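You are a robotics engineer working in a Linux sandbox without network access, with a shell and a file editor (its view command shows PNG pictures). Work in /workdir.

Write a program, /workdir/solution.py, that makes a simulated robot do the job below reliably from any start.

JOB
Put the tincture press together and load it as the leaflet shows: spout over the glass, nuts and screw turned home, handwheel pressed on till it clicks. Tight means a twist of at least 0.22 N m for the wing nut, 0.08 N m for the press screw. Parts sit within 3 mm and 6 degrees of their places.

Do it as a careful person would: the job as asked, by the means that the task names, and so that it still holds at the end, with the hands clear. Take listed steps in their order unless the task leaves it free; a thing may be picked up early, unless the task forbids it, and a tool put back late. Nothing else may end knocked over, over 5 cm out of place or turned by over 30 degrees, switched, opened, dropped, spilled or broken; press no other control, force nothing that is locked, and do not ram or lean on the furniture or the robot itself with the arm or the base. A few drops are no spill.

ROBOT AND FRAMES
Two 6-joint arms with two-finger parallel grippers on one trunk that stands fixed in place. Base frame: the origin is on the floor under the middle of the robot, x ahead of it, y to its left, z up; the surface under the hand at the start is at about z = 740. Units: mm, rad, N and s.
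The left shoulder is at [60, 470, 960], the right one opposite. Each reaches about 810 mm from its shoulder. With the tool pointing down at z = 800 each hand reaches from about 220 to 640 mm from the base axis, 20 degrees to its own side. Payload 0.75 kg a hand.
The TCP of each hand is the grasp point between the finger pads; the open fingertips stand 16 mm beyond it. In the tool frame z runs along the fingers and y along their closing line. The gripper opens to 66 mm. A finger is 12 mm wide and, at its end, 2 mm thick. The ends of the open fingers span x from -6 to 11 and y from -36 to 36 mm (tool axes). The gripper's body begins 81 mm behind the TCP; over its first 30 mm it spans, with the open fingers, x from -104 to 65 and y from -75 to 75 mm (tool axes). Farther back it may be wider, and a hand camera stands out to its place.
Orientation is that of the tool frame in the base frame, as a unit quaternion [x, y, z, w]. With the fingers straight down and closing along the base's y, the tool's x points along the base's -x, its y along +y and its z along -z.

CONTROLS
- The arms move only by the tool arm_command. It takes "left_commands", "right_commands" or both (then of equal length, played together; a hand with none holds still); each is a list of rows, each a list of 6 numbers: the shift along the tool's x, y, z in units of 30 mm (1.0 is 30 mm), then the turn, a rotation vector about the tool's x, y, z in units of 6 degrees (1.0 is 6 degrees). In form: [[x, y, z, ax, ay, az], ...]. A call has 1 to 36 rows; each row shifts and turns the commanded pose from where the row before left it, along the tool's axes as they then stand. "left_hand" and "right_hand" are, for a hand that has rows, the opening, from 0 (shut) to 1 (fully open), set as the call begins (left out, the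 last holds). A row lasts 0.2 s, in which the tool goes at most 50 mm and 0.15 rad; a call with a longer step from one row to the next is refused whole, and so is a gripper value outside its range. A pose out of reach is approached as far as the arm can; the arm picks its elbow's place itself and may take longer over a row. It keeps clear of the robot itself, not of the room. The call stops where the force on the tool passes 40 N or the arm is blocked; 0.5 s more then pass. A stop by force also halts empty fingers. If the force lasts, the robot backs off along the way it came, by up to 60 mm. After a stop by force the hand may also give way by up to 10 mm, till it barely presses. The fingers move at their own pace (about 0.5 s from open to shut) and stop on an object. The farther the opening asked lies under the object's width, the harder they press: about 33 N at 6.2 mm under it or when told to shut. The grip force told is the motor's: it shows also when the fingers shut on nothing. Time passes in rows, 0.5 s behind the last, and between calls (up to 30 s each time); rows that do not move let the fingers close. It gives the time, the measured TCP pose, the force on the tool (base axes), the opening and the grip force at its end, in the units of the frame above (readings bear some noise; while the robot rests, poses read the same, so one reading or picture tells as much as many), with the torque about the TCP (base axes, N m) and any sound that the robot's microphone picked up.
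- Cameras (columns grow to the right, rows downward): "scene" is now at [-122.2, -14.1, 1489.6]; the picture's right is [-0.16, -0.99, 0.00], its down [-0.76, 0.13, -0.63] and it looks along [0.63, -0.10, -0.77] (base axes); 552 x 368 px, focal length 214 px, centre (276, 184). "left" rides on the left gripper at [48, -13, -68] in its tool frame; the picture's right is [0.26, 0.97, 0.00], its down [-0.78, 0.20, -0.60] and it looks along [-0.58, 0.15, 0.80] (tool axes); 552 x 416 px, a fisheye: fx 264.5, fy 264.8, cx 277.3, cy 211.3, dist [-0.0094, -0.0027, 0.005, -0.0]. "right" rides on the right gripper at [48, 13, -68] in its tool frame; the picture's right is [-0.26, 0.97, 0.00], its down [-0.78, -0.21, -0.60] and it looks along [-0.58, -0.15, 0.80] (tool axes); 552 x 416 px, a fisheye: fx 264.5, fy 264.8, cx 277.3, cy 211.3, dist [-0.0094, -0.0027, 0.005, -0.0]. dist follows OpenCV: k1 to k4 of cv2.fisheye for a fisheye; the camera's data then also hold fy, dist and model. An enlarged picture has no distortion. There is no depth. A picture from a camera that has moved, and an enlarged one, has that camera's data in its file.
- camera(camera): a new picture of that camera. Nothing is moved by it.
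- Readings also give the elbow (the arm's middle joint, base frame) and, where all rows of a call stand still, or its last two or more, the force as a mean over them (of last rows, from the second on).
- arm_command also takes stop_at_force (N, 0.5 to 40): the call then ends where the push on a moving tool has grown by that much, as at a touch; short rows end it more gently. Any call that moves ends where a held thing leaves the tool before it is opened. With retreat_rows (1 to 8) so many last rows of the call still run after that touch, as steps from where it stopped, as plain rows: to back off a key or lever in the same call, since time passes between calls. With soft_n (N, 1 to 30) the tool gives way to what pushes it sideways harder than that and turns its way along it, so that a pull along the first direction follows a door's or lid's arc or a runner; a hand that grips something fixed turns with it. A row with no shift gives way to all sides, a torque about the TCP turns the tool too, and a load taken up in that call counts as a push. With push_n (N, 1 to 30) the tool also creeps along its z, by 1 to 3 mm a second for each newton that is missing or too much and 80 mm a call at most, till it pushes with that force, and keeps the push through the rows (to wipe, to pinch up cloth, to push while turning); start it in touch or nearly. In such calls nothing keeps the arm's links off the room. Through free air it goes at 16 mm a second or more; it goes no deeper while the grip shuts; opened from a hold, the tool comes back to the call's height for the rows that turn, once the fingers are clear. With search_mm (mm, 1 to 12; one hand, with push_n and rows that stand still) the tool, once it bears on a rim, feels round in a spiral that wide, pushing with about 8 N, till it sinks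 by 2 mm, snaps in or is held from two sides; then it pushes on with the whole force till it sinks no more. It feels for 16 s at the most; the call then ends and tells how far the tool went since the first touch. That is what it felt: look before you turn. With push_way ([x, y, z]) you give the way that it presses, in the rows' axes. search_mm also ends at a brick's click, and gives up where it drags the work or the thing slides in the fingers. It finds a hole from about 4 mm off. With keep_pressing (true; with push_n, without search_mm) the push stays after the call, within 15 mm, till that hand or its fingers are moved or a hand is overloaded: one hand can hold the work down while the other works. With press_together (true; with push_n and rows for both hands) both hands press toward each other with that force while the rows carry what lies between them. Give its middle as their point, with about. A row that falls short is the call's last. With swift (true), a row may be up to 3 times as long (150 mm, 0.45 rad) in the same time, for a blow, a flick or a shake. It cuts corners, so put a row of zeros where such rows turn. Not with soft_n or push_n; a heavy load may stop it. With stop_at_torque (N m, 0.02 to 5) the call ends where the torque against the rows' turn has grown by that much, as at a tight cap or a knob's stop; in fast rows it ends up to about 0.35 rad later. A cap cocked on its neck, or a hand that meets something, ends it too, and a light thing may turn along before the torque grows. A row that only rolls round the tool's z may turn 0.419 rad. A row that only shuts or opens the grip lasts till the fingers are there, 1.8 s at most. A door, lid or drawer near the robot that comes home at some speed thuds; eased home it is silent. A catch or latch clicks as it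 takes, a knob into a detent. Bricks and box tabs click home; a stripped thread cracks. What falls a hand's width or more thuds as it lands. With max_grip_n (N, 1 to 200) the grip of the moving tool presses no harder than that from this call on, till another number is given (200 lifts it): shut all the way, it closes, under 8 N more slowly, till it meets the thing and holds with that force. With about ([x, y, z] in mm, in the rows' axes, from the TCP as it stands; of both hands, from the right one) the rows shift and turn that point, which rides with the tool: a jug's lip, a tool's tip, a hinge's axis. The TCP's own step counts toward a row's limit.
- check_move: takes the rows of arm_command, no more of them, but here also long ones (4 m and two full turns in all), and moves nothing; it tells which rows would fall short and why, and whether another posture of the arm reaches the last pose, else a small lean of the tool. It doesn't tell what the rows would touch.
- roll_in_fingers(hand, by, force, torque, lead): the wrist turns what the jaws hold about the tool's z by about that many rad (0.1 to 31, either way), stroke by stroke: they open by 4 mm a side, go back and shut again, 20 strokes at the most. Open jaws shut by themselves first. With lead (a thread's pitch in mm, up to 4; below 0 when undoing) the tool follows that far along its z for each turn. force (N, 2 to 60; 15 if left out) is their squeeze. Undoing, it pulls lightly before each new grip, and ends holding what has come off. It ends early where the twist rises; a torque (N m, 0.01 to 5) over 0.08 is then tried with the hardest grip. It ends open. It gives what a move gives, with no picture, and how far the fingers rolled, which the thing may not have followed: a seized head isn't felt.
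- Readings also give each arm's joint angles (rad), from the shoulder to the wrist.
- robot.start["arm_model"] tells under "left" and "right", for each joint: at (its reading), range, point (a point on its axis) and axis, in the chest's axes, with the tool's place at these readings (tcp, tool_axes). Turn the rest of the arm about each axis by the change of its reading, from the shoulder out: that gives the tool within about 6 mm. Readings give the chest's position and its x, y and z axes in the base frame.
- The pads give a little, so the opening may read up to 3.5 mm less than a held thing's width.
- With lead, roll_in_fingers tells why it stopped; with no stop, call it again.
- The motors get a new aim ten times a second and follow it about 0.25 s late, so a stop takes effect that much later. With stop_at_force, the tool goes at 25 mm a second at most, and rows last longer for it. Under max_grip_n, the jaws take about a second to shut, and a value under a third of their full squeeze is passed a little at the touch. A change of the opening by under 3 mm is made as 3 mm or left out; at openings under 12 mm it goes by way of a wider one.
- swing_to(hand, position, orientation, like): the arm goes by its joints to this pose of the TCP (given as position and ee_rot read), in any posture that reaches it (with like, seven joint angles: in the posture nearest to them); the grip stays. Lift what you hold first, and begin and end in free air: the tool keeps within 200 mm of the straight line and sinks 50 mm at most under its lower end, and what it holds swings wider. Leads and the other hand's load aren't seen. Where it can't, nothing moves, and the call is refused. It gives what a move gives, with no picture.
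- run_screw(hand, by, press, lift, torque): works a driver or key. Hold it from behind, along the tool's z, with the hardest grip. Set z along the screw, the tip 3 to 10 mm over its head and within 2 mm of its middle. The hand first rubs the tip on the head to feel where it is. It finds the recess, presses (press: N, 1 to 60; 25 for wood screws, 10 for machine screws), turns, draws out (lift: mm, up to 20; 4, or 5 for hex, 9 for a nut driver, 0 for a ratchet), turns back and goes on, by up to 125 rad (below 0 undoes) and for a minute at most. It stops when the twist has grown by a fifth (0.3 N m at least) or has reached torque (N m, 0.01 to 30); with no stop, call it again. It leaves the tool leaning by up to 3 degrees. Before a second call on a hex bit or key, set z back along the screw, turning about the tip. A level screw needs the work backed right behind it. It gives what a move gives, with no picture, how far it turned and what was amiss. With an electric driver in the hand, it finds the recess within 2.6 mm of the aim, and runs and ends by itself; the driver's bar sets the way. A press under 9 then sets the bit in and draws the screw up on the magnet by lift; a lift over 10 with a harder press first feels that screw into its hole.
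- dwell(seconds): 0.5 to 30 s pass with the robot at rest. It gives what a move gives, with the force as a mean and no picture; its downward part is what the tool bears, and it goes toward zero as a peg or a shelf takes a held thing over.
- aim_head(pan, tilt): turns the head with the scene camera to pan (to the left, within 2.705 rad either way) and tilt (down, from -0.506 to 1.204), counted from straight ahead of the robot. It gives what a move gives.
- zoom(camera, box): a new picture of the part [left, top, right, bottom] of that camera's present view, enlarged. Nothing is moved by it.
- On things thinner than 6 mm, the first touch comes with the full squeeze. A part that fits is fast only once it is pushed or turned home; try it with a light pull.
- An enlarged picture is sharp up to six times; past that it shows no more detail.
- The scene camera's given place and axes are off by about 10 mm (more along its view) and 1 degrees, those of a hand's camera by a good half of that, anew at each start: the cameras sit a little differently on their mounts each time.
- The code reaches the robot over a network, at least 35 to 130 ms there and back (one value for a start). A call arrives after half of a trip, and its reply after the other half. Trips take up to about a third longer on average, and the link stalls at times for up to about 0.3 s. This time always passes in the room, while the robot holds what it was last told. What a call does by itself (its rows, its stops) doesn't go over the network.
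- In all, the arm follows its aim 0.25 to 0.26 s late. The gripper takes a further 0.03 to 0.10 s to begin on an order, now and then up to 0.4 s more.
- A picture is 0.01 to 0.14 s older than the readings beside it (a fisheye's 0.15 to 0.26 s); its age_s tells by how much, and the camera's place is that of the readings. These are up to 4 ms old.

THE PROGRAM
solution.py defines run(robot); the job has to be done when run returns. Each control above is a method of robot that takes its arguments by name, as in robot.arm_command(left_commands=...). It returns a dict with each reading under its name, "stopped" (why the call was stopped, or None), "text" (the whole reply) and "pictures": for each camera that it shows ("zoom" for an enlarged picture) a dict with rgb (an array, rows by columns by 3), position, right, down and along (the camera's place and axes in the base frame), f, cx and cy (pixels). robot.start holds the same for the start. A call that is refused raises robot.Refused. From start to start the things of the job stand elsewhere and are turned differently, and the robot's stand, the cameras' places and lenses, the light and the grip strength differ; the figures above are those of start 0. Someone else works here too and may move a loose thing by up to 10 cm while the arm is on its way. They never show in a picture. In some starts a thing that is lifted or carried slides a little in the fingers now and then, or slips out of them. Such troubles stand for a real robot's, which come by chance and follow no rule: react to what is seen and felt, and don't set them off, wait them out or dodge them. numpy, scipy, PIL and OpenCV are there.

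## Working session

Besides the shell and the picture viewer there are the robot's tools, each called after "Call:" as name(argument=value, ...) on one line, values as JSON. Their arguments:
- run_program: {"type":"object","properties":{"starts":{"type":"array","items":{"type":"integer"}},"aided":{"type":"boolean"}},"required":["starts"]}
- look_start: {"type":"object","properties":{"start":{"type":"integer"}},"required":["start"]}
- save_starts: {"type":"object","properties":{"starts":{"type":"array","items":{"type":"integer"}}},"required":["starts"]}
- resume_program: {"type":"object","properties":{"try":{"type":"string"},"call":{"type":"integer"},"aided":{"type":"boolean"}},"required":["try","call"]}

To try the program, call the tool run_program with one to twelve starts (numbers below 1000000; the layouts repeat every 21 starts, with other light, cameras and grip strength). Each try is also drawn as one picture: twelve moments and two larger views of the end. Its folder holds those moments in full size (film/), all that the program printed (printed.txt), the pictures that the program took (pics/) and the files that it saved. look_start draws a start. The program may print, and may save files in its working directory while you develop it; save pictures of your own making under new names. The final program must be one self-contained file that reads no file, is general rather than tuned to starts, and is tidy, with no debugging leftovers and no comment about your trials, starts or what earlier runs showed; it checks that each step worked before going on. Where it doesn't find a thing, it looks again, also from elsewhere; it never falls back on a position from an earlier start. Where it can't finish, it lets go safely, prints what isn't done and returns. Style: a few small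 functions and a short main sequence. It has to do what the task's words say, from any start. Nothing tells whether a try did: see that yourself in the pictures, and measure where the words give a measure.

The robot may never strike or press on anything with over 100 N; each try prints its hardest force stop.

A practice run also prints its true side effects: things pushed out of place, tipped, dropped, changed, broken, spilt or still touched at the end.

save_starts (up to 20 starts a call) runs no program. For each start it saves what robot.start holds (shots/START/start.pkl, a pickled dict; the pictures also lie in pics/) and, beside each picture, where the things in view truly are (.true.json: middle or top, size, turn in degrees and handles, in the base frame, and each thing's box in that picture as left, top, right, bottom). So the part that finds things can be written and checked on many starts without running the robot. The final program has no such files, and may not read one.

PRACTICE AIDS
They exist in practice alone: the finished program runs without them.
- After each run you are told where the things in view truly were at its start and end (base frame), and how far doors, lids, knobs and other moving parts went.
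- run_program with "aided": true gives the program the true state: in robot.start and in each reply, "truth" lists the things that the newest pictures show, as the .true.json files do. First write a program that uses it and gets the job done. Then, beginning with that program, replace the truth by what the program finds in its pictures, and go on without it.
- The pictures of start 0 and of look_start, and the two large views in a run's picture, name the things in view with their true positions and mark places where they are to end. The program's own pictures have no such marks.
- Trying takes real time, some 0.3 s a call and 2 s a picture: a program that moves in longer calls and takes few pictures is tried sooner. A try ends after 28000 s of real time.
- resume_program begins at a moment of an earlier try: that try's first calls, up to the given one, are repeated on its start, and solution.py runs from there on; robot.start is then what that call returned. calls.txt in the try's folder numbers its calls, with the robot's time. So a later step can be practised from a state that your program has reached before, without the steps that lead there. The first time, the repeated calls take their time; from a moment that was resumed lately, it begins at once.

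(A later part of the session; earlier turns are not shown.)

```bash
cd /workdir && cat src/8_bench.py src/9r_clearing.py
```

```text
# ---------------------------------------------------------------- the bench

@dataclass(eq=False)
class Part:
    kind: Shape
    seat: np.ndarray = None     # its place in the base's frame
    entry: float = 0            # how far above the seat it first meets what takes it
    drop: float = 0             # how far above the seat the fingers must let it go
    pitch: float = 0            # of its thread
    twist: float = 0            # at which it is tight, in N m
    pose: np.ndarray = None     # where in the room it was last
    lost: bool = True           # not known to lie there any more
    mounted: bool = False
    not_at: list = field(default_factory=list)      # where it has been looked for in vain

    @property
    def shape(self):
        toppled = self.kind.fallen and self.pose is not None and lean(self.pose) > 0.5
        return self.kind.fallen if toppled else self.kind

    @property
    def corners(self):
        return place(self.pose, self.shape.corners)

    @property
    def seats(self):
        """The seat, turned in each of the ways that the part may go onto it."""
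        return self.seat @ pose(yaw=around(24 if self.pitch else self.shape.turns or 24))


class Bench:
    """The arms and all that is known about the table."""

    def __init__(self, robot):
        self.arms = [Arm(robot, name) for name in ("left", "right")]
        self.base, self.holder = Part(BASE), Part(HOLDER)
        self.parts = [Part(GLASS, pose(0, GLASS_Y, 8), 3), Part(PAN, pose(0, AXIS_Y, 56), 4),
                      Part(DISC, pose(0, AXIS_Y, 60), 10), Part(SLEEVE, pose(0, AXIS_Y, 60), 10),
                      Part(BUNDLE, pose(0, AXIS_Y, 70), 55, 42), Part(PLATE, pose(0, AXIS_Y, 110), 15),
                      Part(BAR, pose(0, AXIS_Y, 175), 34),
                      *(Part(NUT, pose(x, AXIS_Y, 191), 18, 8, 1.25, 0.22) for x in POSTS),
                      Part(SCREW, pose(0, AXIS_Y, 138), 59, 15, 3, 0.08), Part(WHEEL, pose(0, AXIS_Y, 240), 8, 3)]
        self.bar, self.screw, self.wheel = self.parts[6], self.parts[9], self.parts[10]
        self.everything = [self.base, self.holder] + self.parts
        self.beyond = np.full(MAP_SIZE, np.inf)     # the distance from the stretch of table that the parts lie on
        self.inside = np.zeros(MAP_SIZE)            # the distance inside the table's edge
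        self.sightings, self.bases, self.hold = [], [], None
        self.holder_shift = np.zeros(2)

    @property
    def corners(self):
        return np.vstack([part.corners for part in self.everything if not part.lost])

    def things(self, *without):
        return [(part.shape, part.pose) for part in self.everything if not part.lost and part not in without]

    def put(self, part, T):
        """Note where a part is; what is mounted on the base goes with the base."""
        for other in self.parts:
            if other.mounted and part is self.base:
                other.pose = T @ inv(part.pose) @ other.pose
        part.pose, part.lost = T, False

    def terrain(self, *without):
        """A lost part is still steered clear of where it last was."""
        without += (self.hold.part,) if self.hold else ()
        return Terrain([(part.shape, part.pose) for part in self.everything
                        if part.pose is not None and part not in without], self.beyond)

    def mark_out(self):
        """Note the stretch of table that the things lie on, short of the leaflet behind."""
        low, high = self.corners.min(0), self.corners.max(0)
        stretch = footprint(np.vstack([self.corners, rectangle(0, min(high[0], 520), low[1], high[1], 0)]))
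        self.beyond = depth_inside(~stretch | (self.inside < 25))

    def shun(self):
        """Remember that something went wrong in the arms' present postures."""
        for arm in self.arms:
            arm.misses.append(arm.planned)

    def from_shoulders(self, points):
        return norm(points[..., None, :2] - [arm.shoulder[:2] for arm in self.arms], axis=-1)

    def travel(self, arm, goal):
        """Take the tool to a pose in free air; the other arm makes way first."""
        for other in self.arms:
            if other is not arm:
                self.park(other)
        self.swing(arm, goal)

    def swing(self, arm, goal):
        load = self.hold.load if self.hold and self.hold.arm is arm else np.zeros((0, 3))
        arm.fly(arm.rows(self.terrain().route(arm, goal, load), 40))
        arm.learn(0.6)

    def park(self, arm):
        home = pose(285, -470 * arm.side, 1080, 0, PI)
        if norm(arm.tool[:3, 3] - home[:3, 3]) > 30:
            self.swing(arm, home)

    def vantages(self, arm, point, far, steep, count=3000):
        """Joint angles, with their costs, from which the camera sees a point from the given range of distances."""
        def draw(low, high):
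            return RANDOM.uniform(low, high, count)

        cameras = (pose(*point, draw(-PI, PI), PI - steep * np.sqrt(draw(0, 1))) @ pose(z=-draw(*far), yaw=draw(-PI, PI))
                   @ pose(pitch=draw(-0.2, 0.2), roll=draw(-0.45, -0.05)))
        q = arm.inverse(cameras @ inv(arm.camera))
        q = q[arm.allows(q, 0.05)][:600]
        tools = arm.forward(q) if len(q) else np.zeros((0, 4, 4))
        return q, (self.terrain().crowding(arm, q, WIDEST, drop=15) + 20 * np.maximum(PI - lean(tools) - 0.9, 0)
                   + arm.misgivings(tools))

    def go_over(self, point, far, steep, arms):
        """Bring one of the cameras to where it looks down on a point; gives its arm."""
        options = []
        for arm in arms:
            q, costs = self.vantages(arm, point, far, steep)
            if len(q):
                cameras = arm.forward(q) @ arm.camera
                costs += (norm(cameras[:, :3, 3] - point, axis=1) / 2 + norm(cameras[:, :2, 3] - point[:2], axis=1)
                          + 20 * abs(q - arm.joints).max(1) + 400 * cameras[:, 2, 2]) / 20
                options.append((costs.min(), arm, q[costs.argmin()]))
        cost, arm, q = min(options, key=lambda option: option[0], default=(np.inf, None, None))
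        if not np.isfinite(cost):
            raise Setback("no camera can get a view there")
        self.travel(arm, arm.forward(q))
        return arm

    def survey_views(self):
        return [self.go_over(np.array([x, -arm.side * y, TABLE]), (340, 460), 0.6, [arm]).look()
                for arm in self.arms for x, y in ((300, 480), (520, 420), (560, 120), (300, 130))]

    def views_round(self, T):
        """Two wide views, from different sides, of the table under a pose."""
        middle = np.r_[np.clip(T[:2, 3], (260, -600), (560, 600)), TABLE]
        return [self.go_over(middle + [0, y, 0], (320, 460), 0.7, self.arms).look() for y in (-70, 70)]

    def find_fingers(self, views):
        """Fix each camera's place on its hand by where it sees the open fingers."""
        for arm in self.arms:
            seen = [inv(view.pose) @ fit(view, OPEN_FINGERS, view.tool, [6, 4, 7, 0, 0, 0], axes=view.tool)[0]
                    for view in views if view.arm is arm]
            arm.fingers_seen = np.median(seen, 0)
            arm.mount_error[:3] = -(arm.mount @ arm.fingers_seen)[:3, 3]

    def sight_base(self, count):
        """Look at the base from postures that differ widely, and calibrate the arms on it."""
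        def fit_all(T, doubt):
            return [fit(view, BASE, T, doubt * np.array([18, 18, 12, 0.035, 0.035, 0.05]), self.things(self.base),
                        windows=(3, 3, 2, 1.5, 1, 1, 1)) for view in views]

        views, bases = [], self.bases + [self.base.pose]
        for arm in self.arms:
            used = [view.read for view, _, _ in self.sightings if view.arm is arm] + [arm.read]
            q, costs = self.vantages(arm, self.base.pose[:3, 3] + [0, 0, 80], (260, 480), 1.0, 6000)
            far = norm(arm.forward(q)[:, :3, 3] - self.base.pose[:3, 3], axis=1)
            for _ in range(count):
                novelty = norm((q[:, None] - used) * [1, 1, 1, 1.5, 1.5, 0.5], axis=2).min(1)
                used.append(q[np.argmax(novelty - far / 300 - costs / 5)])
                self.travel(arm, arm.forward(used[-1]))
                views.append(arm.look(BASE, self.base.pose))
        if not self.bases:
            bases[-1] = max(bases[-1], bases[-1] @ ABOUT_FACE, key=lambda T: sum(support for _, support in fit_all(T, 1.4)))
        for doubt in (0.3,) if self.bases else (1.4, 1, 0.4):
            fits = fit_all(bases[-1], doubt)
            note("sight", np.array([support for _, support in fits]) * 100)
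            if len(found) < count:
                raise Setback("the base could not be measured")
            calibrate(self.arms, self.sightings + found, bases)
        self.sightings, self.bases = self.sightings + found, bases
        self.put(self.base, bases[-1])


def measure(bench, view, part, starts, doubt):
    """Fit a part to a view from each of the starting poses and note the best; gives how far the part has moved."""
    shape, whole, windows = part.shape, [part], (2, 1.5, 1, 0.6, 0.6)
    if part is bench.base:
        shape, whole = (FRAME, [part, bench.bar]) if bench.bar.mounted else (BASE, whole)
        windows = (3, 2, 1.5, 1, 1)
    others = bench.things(*whole) + ([(bench.hold.shape, bench.hold.pose)] if bench.hold else [])
    fits = [fit(view, shape, T, [*doubt[:5], max(doubt[5], 0.2 * (lean(T) > 0.5))], others, windows=windows) for T in starts]
    twins = [at for other, at in others if other is shape]
    T, support = max(((T, support * all(norm((T - at)[:3, 3]) > 18 for at in twins)) for T, support in fits),
                     key=lambda found: found[1])
    if shape is BUNDLE:
        T = part.pose if part.mounted else T    # the sleeve hides its outline, and leaves it no other place
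        support = herb_share(view, T)
    note("measure", part.shape.name, view.arm.name, "%.2f" % support, untwist(inv(part.pose) @ T) * DEG, np.sort([f[1] * 100 for f in fits])[::-1][1:6] if len(fits) > 1 else "")
    if shape is NUT and abs(lean(T) - PI / 2) < 0.27:
        T = min(NUT.middle(T) @ pose(z=-8.5) @ ROLLED, key=lambda rest: apart(rest, T))
    shift = apart(T, part.pose)
    needed = 0.62 if lean(T) > 0.5 else 0.55 if len(starts) > 1 else shape.support
    if support < (shape.support - 0.1 if shift < 4 and len(starts) == 1 else needed):
        part.lost = True
        raise Setback(f"the {part.shape.name} is not where it was")
    bench.put(part, T)
    return shift


def locate(bench, arm, part, turned=False):
    """Measure a part's pose from where the hand is, also if it may have turned or tipped."""
    doubt = [4, 4, 3, 0.008, 0.008, 0.02] if part is bench.base else [6, 6, 4, 0.015, 0.015, 0]
    starts = rivals(part.shape, part.pose) if turned else [part.pose]
    return measure(bench, arm.look(part.shape, part.pose), part, starts, doubt)


def inspect(bench, part, guess):
    """Go and see whether a part lies at about the guessed pose."""
    bench.put(part, guess)
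    try:
        arm = bench.go_over(part.shape.middle(guess)[:3, 3], (170 + part.shape.height, 450), 0.8, bench.arms)
        if part.mounted:
            locate(bench, arm, bench.base)
        view = arm.look(part.shape, part.pose)
        measure(bench, view, part, rivals(part.shape, part.pose), [7, 7, 3, 0.008, 0.008, 0.06 * (part.shape.turns > 0)])
        measure(bench, view, part, [part.pose], [2, 2, 2, 0.01, 0.01, 0])
    except Setback:
        part.lost = True
        bench.shun()
    return not part.lost


def odds_for(bench, part):
    """A map of how likely a lost part is to lie at each place."""
    odds = WORKTOP * np.where((bench.beyond < 120) & (bench.inside > 12), 1, 0.25)
    for T in part.not_at:
        odds[np.hypot(MAP_X - T[0, 3], MAP_Y - T[1, 3]) < 25] *= 0.7
    return odds


def places_to_look(bench, part):
    """Where a lost part may be: at its last place, on a seat that it fell onto, near by, or anywhere on the table."""
    last = part.pose
    yield from [last] * (3 if part.mounted else 1)
    if part in bench.parts and not part.mounted and norm((bench.base.pose @ part.seat - last)[:2, 3]) < 15:
        part.mounted = True
        yield bench.base.pose @ pose(z=part.drop * (part.shape is not BUNDLE)) @ part.seat
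    part.mounted, shape = False, part.kind
    if part is bench.screw:
        find(bench, bench.holder)
        yield bench.holder.pose @ pose(z=8)
        shape = SCREW.fallen
    yield from guesses(bench.views_round(last), shape, bench.things(part), odds_for(bench, part), 2)
    yield from guesses(bench.survey_views(), shape, bench.things(part), odds_for(bench, part), 4)


def find(bench, part):
    last = part.pose
    for guess in places_to_look(bench, part):
        if part is bench.base and np.cos(heading(inv(last) @ guess)) < 0:
            guess = guess @ ABOUT_FACE
        if inspect(bench, part, guess):
            return part.not_at.clear()
        part.not_at.append(guess)
    part.pose = last
    raise Setback(f"the {part.shape.name} cannot be found")


def find_lost(bench):
    for part in bench.everything:
        if part.lost:
            find(bench, part)


def survey(bench):
    """Look the table over, calibrate the arms on the base and find every part."""
    views = bench.survey_views()
    bench.find_fingers(views)
    clearest_first = [BASE, BAR, WHEEL, HOLDER, SCREW, PAN, SLEEVE, DISC, BUNDLE, PLATE, NUT, GLASS]
    for part in sorted(bench.everything, key=lambda part: clearest_first.index(part.shape)):
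        if part is bench.screw:
            bench.put(part, bench.holder.pose @ pose(z=8))
            continue
        guess = next(guesses(views, part.shape, bench.things(part)), None)
        if guess is None:
            raise Setback(f"the {part.shape.name} is not in view")
        bench.put(part, guess)
        if part is bench.base:
            bench.sight_base(5)
    for part in sorted(bench.everything[1:], key=lambda part: -part.pose[1, 3]):
        inspect(bench, part, part.pose)
    bench.inside = table_top(views, bench.corners)
    bench.mark_out()
    with suppress(Setback):
        find_lost(bench)
        bench.mark_out()


# ---------------------------------------------------------------- making room

def ease(bench, shape, T, terrain):
    """The cost of the easiest grasp of a shape at T."""
    return min(efforts(arm, shape.grasps, T[None], terrain).min() for arm in bench.arms)


def outlook(bench, part, press, places=None):
    """The cost of taking a part, from where it lies or from each of the places, straight to the press at a pose."""
    before = bench.parts[:bench.parts.index(part)]
    things = [(BASE, press)] + [(other.shape, press @ other.seat) for other in before]
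    things += [(other.shape, other.pose) for other in (bench.holder, bench.screw) if other not in before + [part]]
    terrain, firm = Terrain(things, bench.beyond), [grasp for grasp in part.shape.grasps if grasp.firm]
    costs = np.min([efforts(arm, firm, part.pose[None] if places is None else places, terrain)
                    + efforts(arm, firm, press @ pose(z=part.drop) @ part.seats, terrain).min(0) for arm in bench.arms], (0, 2))
    return costs[0] if places is None else costs


def drag(bench, arm, part, grasp, shift, safe=lambda ahead: True):
    """Slide a part over the table. The arm gives under the load, so its aim leads by what it has fallen behind."""
    approach(bench, arm, part, grasp)
    arm.grip(0)
    note("post", arm.gap)
    start, way = arm.tool[:2, 3], unit(shift)
    for _ in range(int(norm(shift) / 20) + 6):
        gone = (arm.tool[:2, 3] - start) @ way
        ahead = start + way * min(gone + 24, norm(shift)) - arm.tool[:2, 3]
        note("pull", gone.round(), "off", np.cross([*way, 0], [*(arm.tool[:2, 3] - start), 0])[2].round(), (arm.tool - arm.planned)[:3, 3], arm.force)
        if not safe(ahead) or gone > norm(shift) - 4 or arm.stopped:
            break
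        arm.glide(pose(*ahead) @ arm.planned, 8)
    note("slid", gone.round(), "of", norm(shift).round(), arm.gap, arm.force, (arm.tool - arm.planned)[:3, 3], arm.reply["stopped"])
    arm.stalls += bool(arm.stopped)
    release(arm, grasp.opening)


def set_aside(bench, part, keep_off, press, staying=np.inf):
    """Move a part, if that can be done and pays, to a free place from which it will be easy to take to the press."""
    room = Terrain(bench.things(part) + keep_off, bench.beyond).free - 8
    spots = free_spots(part.shape, room, 30000 // len(part.shape.grasps))
    spots = spots[lean(spots) < 1]
    if len(spots):
        later = np.minimum(outlook(bench, part, press, pose(*spots[:, :2, 3].T, TABLE, heading(spots))), 100)
        better = later + RELAY < staying
        with suppress(OutOfReach):
            if better.any():
                set_down(bench, fetch(bench, part, spots[better], False, later[better], staying + 40))


def shift_holder(bench, part, keep_off):
    """Draw the holder aside by its screw, no farther than it may end from its place, to let a hand get at a part."""
    holder, screw = bench.holder, bench.screw
    others = bench.things(part, holder, screw)
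    room = Terrain(bench.things(holder, screw) + keep_off, bench.beyond).free

    def cost(move):
        beside = [(HOLDER, move @ holder.pose), (SCREW, move @ screw.pose)]
        return (ease(bench, part.shape, part.pose, Terrain(others + beside, bench.beyond))
                + ease(bench, SCREW, move @ screw.pose, Terrain(others + beside[:1], bench.beyond))
                + 10 * max(8 - room[cells(place(move @ holder.pose, HOLDER.cloud))].min(), 0))

    far, way = mesh((20, 36), around(12))
    move = min(pose(*-bench.holder_shift) @ pose(far * np.cos(way), far * np.sin(way)), key=cost)
    note("plan holder", move[:2, 3], cost(move), cost(np.eye(4)))
    if cost(move) < cost(np.eye(4)) - 10:
        arm, grasp, end, _ = plan_carry(bench, screw, [move @ screw.pose], True)
        drag(bench, arm, screw, grasp, move[:2, 3])
        bench.put(screw, end)
        bench.holder_shift += move[:2, 3]
        bench.put(holder, move @ holder.pose)
        locate(bench, arm, holder)
        locate(bench, arm, screw)


def draw_near(bench, bar):
    """Slide and turn the crossbar by its bushing, which is too low to carry it by, till a hand can take it across."""
    terrain, pinches = bench.terrain(bar), grasps(0, 24, ANY_WAY, 16.3, 24, 40, (0.2, 0.35, 0.5, 0.65))
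    far, way, turn = mesh((0, 20, 45, 80, 120), around(16), (0, -0.25, 0.25, -0.5, 0.5, -0.75, 0.75))
    moves = np.array([far * np.cos(way), far * np.sin(way), 0 * far, turn])
    paths = bar.pose @ pose(*moves[..., None] * np.linspace(0, 1, 5))
    room = Terrain(bench.things(bar), bench.beyond - 55).free[cells(place(paths, BAR.cloud))].min(-1)
    later = np.min([efforts(arm, BAR.grasps, paths[:, -1], terrain) for arm in bench.arms], (0, 2))
    later = np.where(room.min(1) >= min(room[0, 0], 10), later + far / 20 + 8 * abs(turn), np.inf)
    best = np.r_[0, np.argsort(later)[:80]]
    costs = np.max([[efforts(arm, pinches, stage, terrain) for arm in bench.arms] for stage in paths[best].swapaxes(0, 1)], 0)
    costs = costs / 2 + later[best, None]
    a, n, g = np.unravel_index(costs.argmin(), costs.shape)
    arm, end = bench.arms[a], paths[best[n], -1]
    note("plan draw", arm.name, bar.pose[:2, 3], end[:2, 3], "turn %.2f cost %.0f later %.0f now %.0f" % (turn[best[n]], costs.min(), later[best[n]], later[0]))
    if costs.min() < later[0]:
        approach(bench, arm, bar, pinches[g])
        arm.grip(0)
        arm.glide(pose(z=2) @ end @ pinches[g].tool, 6)
        bench.put(bar, end)
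        release(arm, pinches[g].opening)
        locate(bench, arm, bar)


def empty_pan(bench, pan, keep_off, press):
    """Take out whatever has come to lie in the pan."""
    for other in bench.parts:
        if other is not pan and norm((other.pose - pan.pose)[:2, 3]) < 46:
            other.pose = pose(z=pan.pose[2, 3] + 3 - other.corners[:, 2].min()) @ other.pose
            set_aside(bench, other, keep_off, press)


def make_room(bench, part, keep_off, press):
    """Move the one thing, if there is one, that keeps the hands from a part; the crossbar may just lie too far."""
    def without(other=None):
        gone = (other, bench.holder) if other is bench.screw and part is not other else (other,)
        return ease(bench, part.shape, part.pose, bench.terrain(part, *gone))

    if part.shape is PAN and not part.mounted:
        empty_pan(bench, part, keep_off, press)
    if without() > 30 and not part.mounted:
        blocker = min((other for other in bench.parts if not other.mounted), key=without)
        if without(blocker) < without() - 12 and blocker is bench.screw:
            shift_holder(bench, part, keep_off)
        elif without(blocker) < without() - 12:
            set_aside(bench, blocker, keep_off + [(FRAME, part.shape.middle(part.pose))], press)
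        if part.shape is BAR and without() > 40:
            draw_near(bench, part)
```

```bash
cd /workdir && cat src/9_handling.py src/9z_main.py
```

```text
# ---------------------------------------------------------------- picking and placing

HOVER, RELAY = 45, 25      # the height to look from; the cost of setting a part down on the way
IN_HAND = np.array([2.5, 0.7, 2.5, 0.025, 0.06, 0.02])


def efforts(arm, grasps, places, terrain, rise=HOVER + 5):
    """The cost of holding a part at each of the places by each of the grasps; infinite where the arm cannot."""
    tools = places[:, None] @ np.array([grasp.tool for grasp in grasps])
    openings = np.broadcast_to([grasp.opening for grasp in grasps], tools.shape[:2])
    tilt, costs = PI - lean(tools), np.full(tools.shape[:2], np.inf)
    q, above = arm.inverse(tools), arm.inverse(pose(z=rise) @ tools)
    able = (tilt < 0.95) & arm.allows(q, 0.07) & arm.allows(above, 0.03) & (abs(q - above).max(-1) < 1)
    costs[able] = (12 * tilt[able] + 25 * np.maximum(1.0 - above[able, 2], 0) + 20 * np.maximum(0.65 - q[able, 4], 0)
                   + 4 * ~arm.allows(q[able], 0.18) + arm.misgivings(tools[able])
                   + terrain.crowding(arm, q[able], openings[able]))
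    hidden = np.maximum(-arm.side * inv(np.array([grasp.tool for grasp in grasps]))[:, 1, 3], 0)     # behind a finger
    costs += np.minimum(hidden / 7, 7) + [grasp.risk if grasp.firm else 8 for grasp in grasps]
    slant = lean(places)[:, None]
    return costs + np.where(slant < 1, 30 * slant**2, 150 * abs(tools[..., 2, 1]))


def free_spots(shape, room, count):
    """Poses on the table in which a shape can be set down, by a map of the room that there is round each place."""
    x, y = (RANDOM.permutation(np.argwhere(room > 30))[:20 * count] * CELL + MAP_CORNER).T
    spots = pose(x, y, TABLE, RANDOM.uniform(-PI, PI, len(x))) @ RANDOM.choice(shape.rests + shape.leans, len(x))
    return spots[room[cells(place(spots, shape.cloud))].min(1) > 20][:count]


def plan_carry(bench, part, goals, firm, later=0, limit=np.inf):
    """The first carry on the cheapest way to one of the goals, each of which may cost something later.

    Gives the arm, the grasp, the place and whether that is a goal.
    """
    shape, terrain = part.shape, bench.terrain(part)
    shared = np.hypot(MAP_X - 60, abs(MAP_Y) + 470) < 720
    near = np.hypot(MAP_X - part.pose[0, 3], MAP_Y - part.pose[1, 3]) < 200
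    places = np.concatenate([[part.pose], goals])
    costs = np.array([efforts(arm, shape.grasps, places, terrain) for arm in bench.arms])
    costs[:, 1:, [firm and not grasp.firm for grasp in shape.grasps]] = np.inf
    for relays in range(3):
        is_goal = np.arange(1, len(places)) <= len(goals)
        to_go = np.full(len(is_goal), np.inf)
        to_go[is_goal] = later
        for _ in range(3):
            holding = (costs[:, 1:] + to_go[:, None]).min(1, keepdims=True)
            to_go = np.where(is_goal, to_go, (costs[:, 1:] + holding).min((0, 2)) + RELAY)
        far = norm((places[1:] - part.pose)[:, :3, 3], axis=1)
        total = costs[:, :1] + costs[:, 1:] + to_go[:, None] + np.outer(far, [grasp.toll for grasp in shape.grasps])
        if total.min() - np.min(later) < (35, 100, np.inf)[relays] or relays == 2 or shape is SCREW:
            break
        count = 14000 * 3**relays // len(shape.grasps)
        spots = np.concatenate([free_spots(shape, terrain.free * zone, count // n) for zone, n in ((shared, 1), (near, 2))])
        places = np.concatenate([places, spots])
        costs = np.hstack([costs, [efforts(arm, shape.grasps, spots, terrain) for arm in bench.arms]])
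    if total.min() >= limit:
        raise OutOfReach(f"no hand can take the {shape.name} there")
    a, n, g = np.unravel_index(total.argmin(), total.shape)
    note("plan", shape.name, bench.arms[a].name, part.pose[:2, 3], "goal" if is_goal[n] else "", places[n + 1][:3, 3], "cost %.0f+%.0f+%.0f" % (costs[a, 0, g], costs[a, n + 1, g], to_go[n]), "tilt %.2f" % (PI - lean(part.pose @ shape.grasps[g].tool)))
    return bench.arms[a], shape.grasps[g], places[n + 1], is_goal[n]


class Hold:
    """A part in a hand."""

    def __init__(self, arm, part, grasp):
        self.arm, self.part, self.grasp, self.shape, self.origin = arm, part, grasp, part.shape, part.pose
        found = inv(arm.tool) @ part.pose
        self.in_tool = pose(y=-(found @ grasp.tool)[1, 3]) @ found      # the fingers centre it

    @property
    def pose(self):
        return self.arm.tool @ self.in_tool

    @property
    def load(self):
        return place(self.in_tool, self.shape.cloud)

    def see(self):
        """Measure how the part sits between the fingers; whether it was found there."""
        view, pads = self.arm.look(self.shape, self.pose), self.arm.tool @ pose(z=8)
        rigid = self.shape is not BUNDLE    # the bundle hangs upright, and its outline is too rough to tell more
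        T, support = fit(view, self.shape, self.pose, IN_HAND * np.repeat([1, rigid], 3), axes=pads)
        to_beat = support + 0.1 * (support > 0.55)
        for swing in (0, -0.3, 0.3, -0.6, 0.6) if rigid and support < 0.8 else ():
            other, share = fit(view, self.shape, pads @ pose(pitch=swing) @ inv(pads) @ self.pose, 3 * IN_HAND, axes=pads)
            merit = share - norm(((inv(other) - inv(self.pose)) @ pads)[:3, 3]) / 100
            if merit > to_beat:
                T, support, to_beat = other, share, merit
        note("hand", self.shape.name, "%.2f" % support, "gap", self.arm.gap, untwist(inv(view.tool) @ T @ self.grasp.tool) * DEG)
        if support >= self.shape.support - 0.1:
            self.in_tool = inv(view.tool) @ T
        return support >= self.shape.support - 0.1 or not rigid

    def efforts(self, places, terrain):
        return efforts(self.arm, [Grasp(inv(self.in_tool), self.grasp.width, self.grasp.opening)], places, terrain)[:, 0]

    def check(self, bench, goal):
        """Make sure that the part is held, and not so askew that the hand cannot take it to the goal."""
        if not (-6 < self.arm.gap - self.grasp.width < 3 and self.see()):
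            raise Setback(f"the {self.shape.name} is not in the hand as it should be")
        if apart(self.in_tool @ self.grasp.tool, np.eye(4)) > 9 and self.efforts(goal[None], bench.terrain())[0] > 60:
            raise Setback(f"the {self.shape.name} has slid in the hand")


def approach(bench, arm, part, grasp):
    """Bring the open fingers round a part, aiming by the camera. They do not follow the roll of a lying nut."""
    def aim():
        return part.shape.middle(part.pose) @ from_middle if rolls else part.pose @ grasp.tool

    rolls = part.shape is NUT and lean(part.pose) > 1
    from_middle = inv(part.shape.middle(part.pose)) @ part.pose @ grasp.tool
    if abs(arm.gap - grasp.opening) > 3:
        arm.grip(grasp.opening)
    bench.travel(arm, pose(z=HOVER) @ aim())
    locate(bench, arm, part)
    for _ in range(3):
        tips = place(aim(), FINGER_POINTS)[:, 2].min()
        arm.settle(pose(z=np.clip(part.corners[:, 2].max() + 6 - tips, 10, HOVER)) @ aim(), 1.3)
        if locate(bench, arm, part) < 1.5:
            break
    arm.glide(aim())
    note("at", untwist(inv(aim()) @ arm.tool) * DEG, arm.force)
    if arm.stopped or arm.tool[2, 3] - arm.planned[2, 3] + arm.force[2] > 15:
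        raise Setback(f"the fingers did not get round the {part.shape.name}")


def pick(bench, arm, part, grasp):
    approach(bench, arm, part, grasp)
    for _ in range(3):
        arm.grip(0, grasp.squeeze)
        if arm.gap < grasp.width + 3:
            break
        arm.glide(pose(z=1.5) @ arm.planned)    # a gentle grip does not shut while the fingertips rub on the table
    bench.hold, part.lost, part.mounted = Hold(arm, part, grasp), True, False
    arm.glide(pose(z=HOVER) @ arm.planned, 10)


def release(arm, opening, rise=HOVER):
    """Take the strain off the arm, open the fingers and lift them."""
    arm.glide(arm.tool)
    arm.grip(opening)
    arm.glide(pose(z=rise) @ arm.planned)


def let_go(bench):
    hold, bench.hold = bench.hold, None
    bench.put(hold.part, hold.pose)
    release(hold.arm, hold.grasp.opening)


def lower(hold, goal, entry, drop=0):
    """Take the tool down to a goal in stages, feeling for the way in where the part stands on an edge."""
    def height():
        return arm.tool[2, 3] - goal[2, 3]

    arm, meant, in_vain = hold.arm, goal[:2, 3], 0
    for _ in range(int(entry - drop) // 10 + 3):
        depth = max(height() - 11, drop - 2.5)
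        arm.glide(pose(z=depth) @ goal, 5)
        reached = height()
        note("depth", depth.__round__(1), (arm.tool - goal)[:3, 3], arm.force)
        if reached > max(depth + 3.5, drop + 2.6) and hold.shape is not BUNDLE:
            arm.push(6, search_mm=5)
            note("search", (arm.tool - goal)[:3, 3], arm.force, arm.reply["text"].split("first touch")[-1][:22])
            in_vain += height() > max(reached - 3, drop + 4.5)
            goal = pose(*np.clip((arm.tool - goal)[:2, 3], -3.5, 3.5)) @ goal
        if norm(arm.tool[:2, 3] - meant) > 8 or in_vain == 2:
            break
        if height() < drop + 4.5 and depth < drop:
            return
    raise Setback(f"the {hold.shape.name} does not go down")


def set_down(bench, spot):
    """Stand the held part on the table, or the screw in its holder."""
    hold, entry = bench.hold, 32 * (bench.hold.shape is SCREW)
    bench.travel(hold.arm, pose(z=entry + 25) @ spot @ inv(hold.in_tool))
    hold.see()
    if entry:
        with suppress(Setback):
            locate(bench, hold.arm, bench.holder)
            spot = pose(*(bench.holder.pose - spot)[:2, 3]) @ spot
    hold.arm.settle(pose(z=entry + 10) @ spot @ inv(hold.in_tool), 1.5)
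    if entry:
        lower(hold, spot @ inv(hold.in_tool), entry)
    else:
        hold.arm.glide(pose(z=-3.5) @ spot @ inv(hold.in_tool), 5)
    let_go(bench)
    hold.part.pose = pose(*(hold.part.pose - spot)[:2, 3]) @ spot
    locate(bench, hold.arm, hold.part, turned=True)


def put_aside(bench):
    """Set down what is held, at a place that suits the way it now sits in the fingers."""
    hold, terrain = bench.hold, bench.terrain()
    spots = np.concatenate([[hold.origin], free_spots(hold.shape, terrain.free, 1500 * (hold.shape is not SCREW))])
    costs = hold.efforts(spots, terrain) + norm((spots - hold.origin)[:, :3, 3], axis=1) / 30 + 10 * (lean(spots) > 1)
    set_down(bench, spots[costs.argmin()])


def fetch(bench, part, goals, firm, later=0, limit=np.inf):
    """Get the part into a hand that can hold it at one of the goals; gives that goal."""
    for relays in range(6):
        arm, grasp, spot, is_goal = plan_carry(bench, part, goals, firm, later, np.inf if relays else limit)
        pick(bench, arm, part, grasp)
        bench.hold.check(bench, spot)
        if is_goal:
            return spot
        set_down(bench, spot)
    raise Setback(f"the {part.shape.name} does not get to its place")


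def align(bench, seat, height):
    """Hold the part just over its seat, by what the camera shows of both; gives the tool's pose at the seat."""
    def over(z):
        return bench.base.pose @ pose(z=z) @ seat @ inv(hold.in_tool)

    hold = bench.hold
    bench.travel(hold.arm, over(height + 14))
    for turn in range(4):
        hold.check(bench, bench.base.pose @ pose(z=hold.part.drop) @ seat)
        locate(bench, hold.arm, bench.base)
        note("off", untwist(inv(bench.base.pose @ pose(z=height) @ seat) @ hold.pose) * DEG)
        if turn and apart(hold.arm.tool, over(height)) < 1.3:
            break
        hold.arm.settle(over(height))
    return over(0)


def sits(bench, part, slack=0):
    """Whether the part is on its seat, or at most `slack` above it."""
    off = inv(bench.base.pose @ part.seat) @ part.pose
    turns = 0 if part.pitch else part.shape.turns
    turn = abs(np.angle(np.exp(1j * heading(off) * turns))) / max(turns, 1)
    errors = np.array([norm(place(off, np.array([[0, 0, part.shape.height / 2]]))[0, :2]), max(off[2, 3] - slack, -off[2, 3] - 4), lean(off), turn])
    note("SITS", part.shape.name, errors * [1, 1, 57.3, 57.3], off[2, 3].round(1))
    return np.all(errors < np.array([3.5, 2.7, min(2.2 / part.shape.radius, 0.09), 0.065]))


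def seated(bench, part, slack=0):
    """Like `sits`, but a part on the press that seems to be off is measured again from elsewhere."""
    if part.mounted and not sits(bench, part, slack):
        bench.shun()
        find(bench, part)
    return sits(bench, part, slack)


def put_on(bench, part):
    """Take a part to the press and lower it onto its seat."""
    make_room(bench, part, [], bench.base.pose)
    goal = fetch(bench, part, bench.base.pose @ pose(z=part.drop) @ part.seats, True)
    arm, seat = bench.hold.arm, pose(z=-part.drop) @ inv(bench.base.pose) @ goal
    checkpoint(bench, part.shape.name + " held")
    lower(bench.hold, align(bench, seat, part.entry + 4), part.entry, part.drop)
    let_go(bench)
    part.pose, part.mounted = bench.base.pose @ seat if part.shape is BUNDLE else part.pose, True
    locate(bench, arm, bench.base)
    locate(bench, arm, part)


# ---------------------------------------------------------------- the job

TRIES = 10
SETBACKS = (Setback, ValueError)    # a search that is left with nothing to choose from raises the second


def mount(bench, part):
    """Put one part on the press and make it fast, from whatever state it is in."""
    if part is bench.wheel and not part.mounted:
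        read_square(bench)
        for arm in bench.arms:
            arm.heard_snap = False
    slack = part.drop + 3 if part.pitch or part is bench.wheel else 0
    if not seated(bench, part, slack):
        put_on(bench, part)
        if not seated(bench, part, slack):
            raise Setback(f"the {part.shape.name} did not go into its place")
    part.mounted = True
    checkpoint(bench, part.shape.name + " on")
    if part.pitch:
        turn_home(bench, part)
    if part is bench.wheel:
        press_home(bench, part)
    if slack and not seated(bench, part):
        raise Setback(f"the {part.shape.name} is not home")
    part.pose = bench.base.pose @ pose(*part.seat[:3, 3], heading(inv(bench.base.pose) @ part.pose))


def free_hands(bench):
    """Put back what is still held, and lift the open fingers off whatever they are at."""
    hold = bench.hold
    if hold and hold.arm.gap > max(hold.grasp.width - 15, 1.5):
        try:
            put_aside(bench)
        except SETBACKS:
            if bench.hold:
                let_go(bench)
    elif hold:
        bench.hold, hold.part.pose = None, pose(*hold.pose[:2, 3], hold.origin[2, 3]) @ pose(*-hold.origin[:3, 3]) @ hold.origin
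    for arm in bench.arms:
        if arm.tool[2, 3] < TABLE + 270:
            release(arm, arm.gap + 8, 50)
        arm.grip(WIDEST)


def persist(bench, step, *arguments):
    """Do a step; after a setback, free the hands, find what is lost and try again."""
    for attempt in range(TRIES):
        try:
            if attempt:
                free_hands(bench)
            if step is not survey:
                find_lost(bench)
            return step(bench, *arguments)
        except SETBACKS as setback:
            note("SETBACK", setback, "" if isinstance(setback, Setback) else __import__("traceback").format_exc())
            bench.shun()
            if attempt == TRIES - 1:
                raise


def run(robot):
    bench = Bench(robot)
    to_mount = list(bench.parts)
    try:
        persist(bench, survey)
        checkpoint(bench, "surveyed")
        persist(bench, bring_base_near)
        while to_mount:
            checkpoint(bench, "step%d" % (13 - len(to_mount)))
            persist(bench, mount, to_mount[0])
            to_mount.pop(0)
    except SETBACKS as setback:
        print(f"Stopped: {setback}. Not mounted:", ", ".join(part.shape.name for part in to_mount))
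        with suppress(*SETBACKS):
            free_hands(bench)
    for arm in bench.arms:
        with suppress(*SETBACKS):
            bench.park(arm)
```

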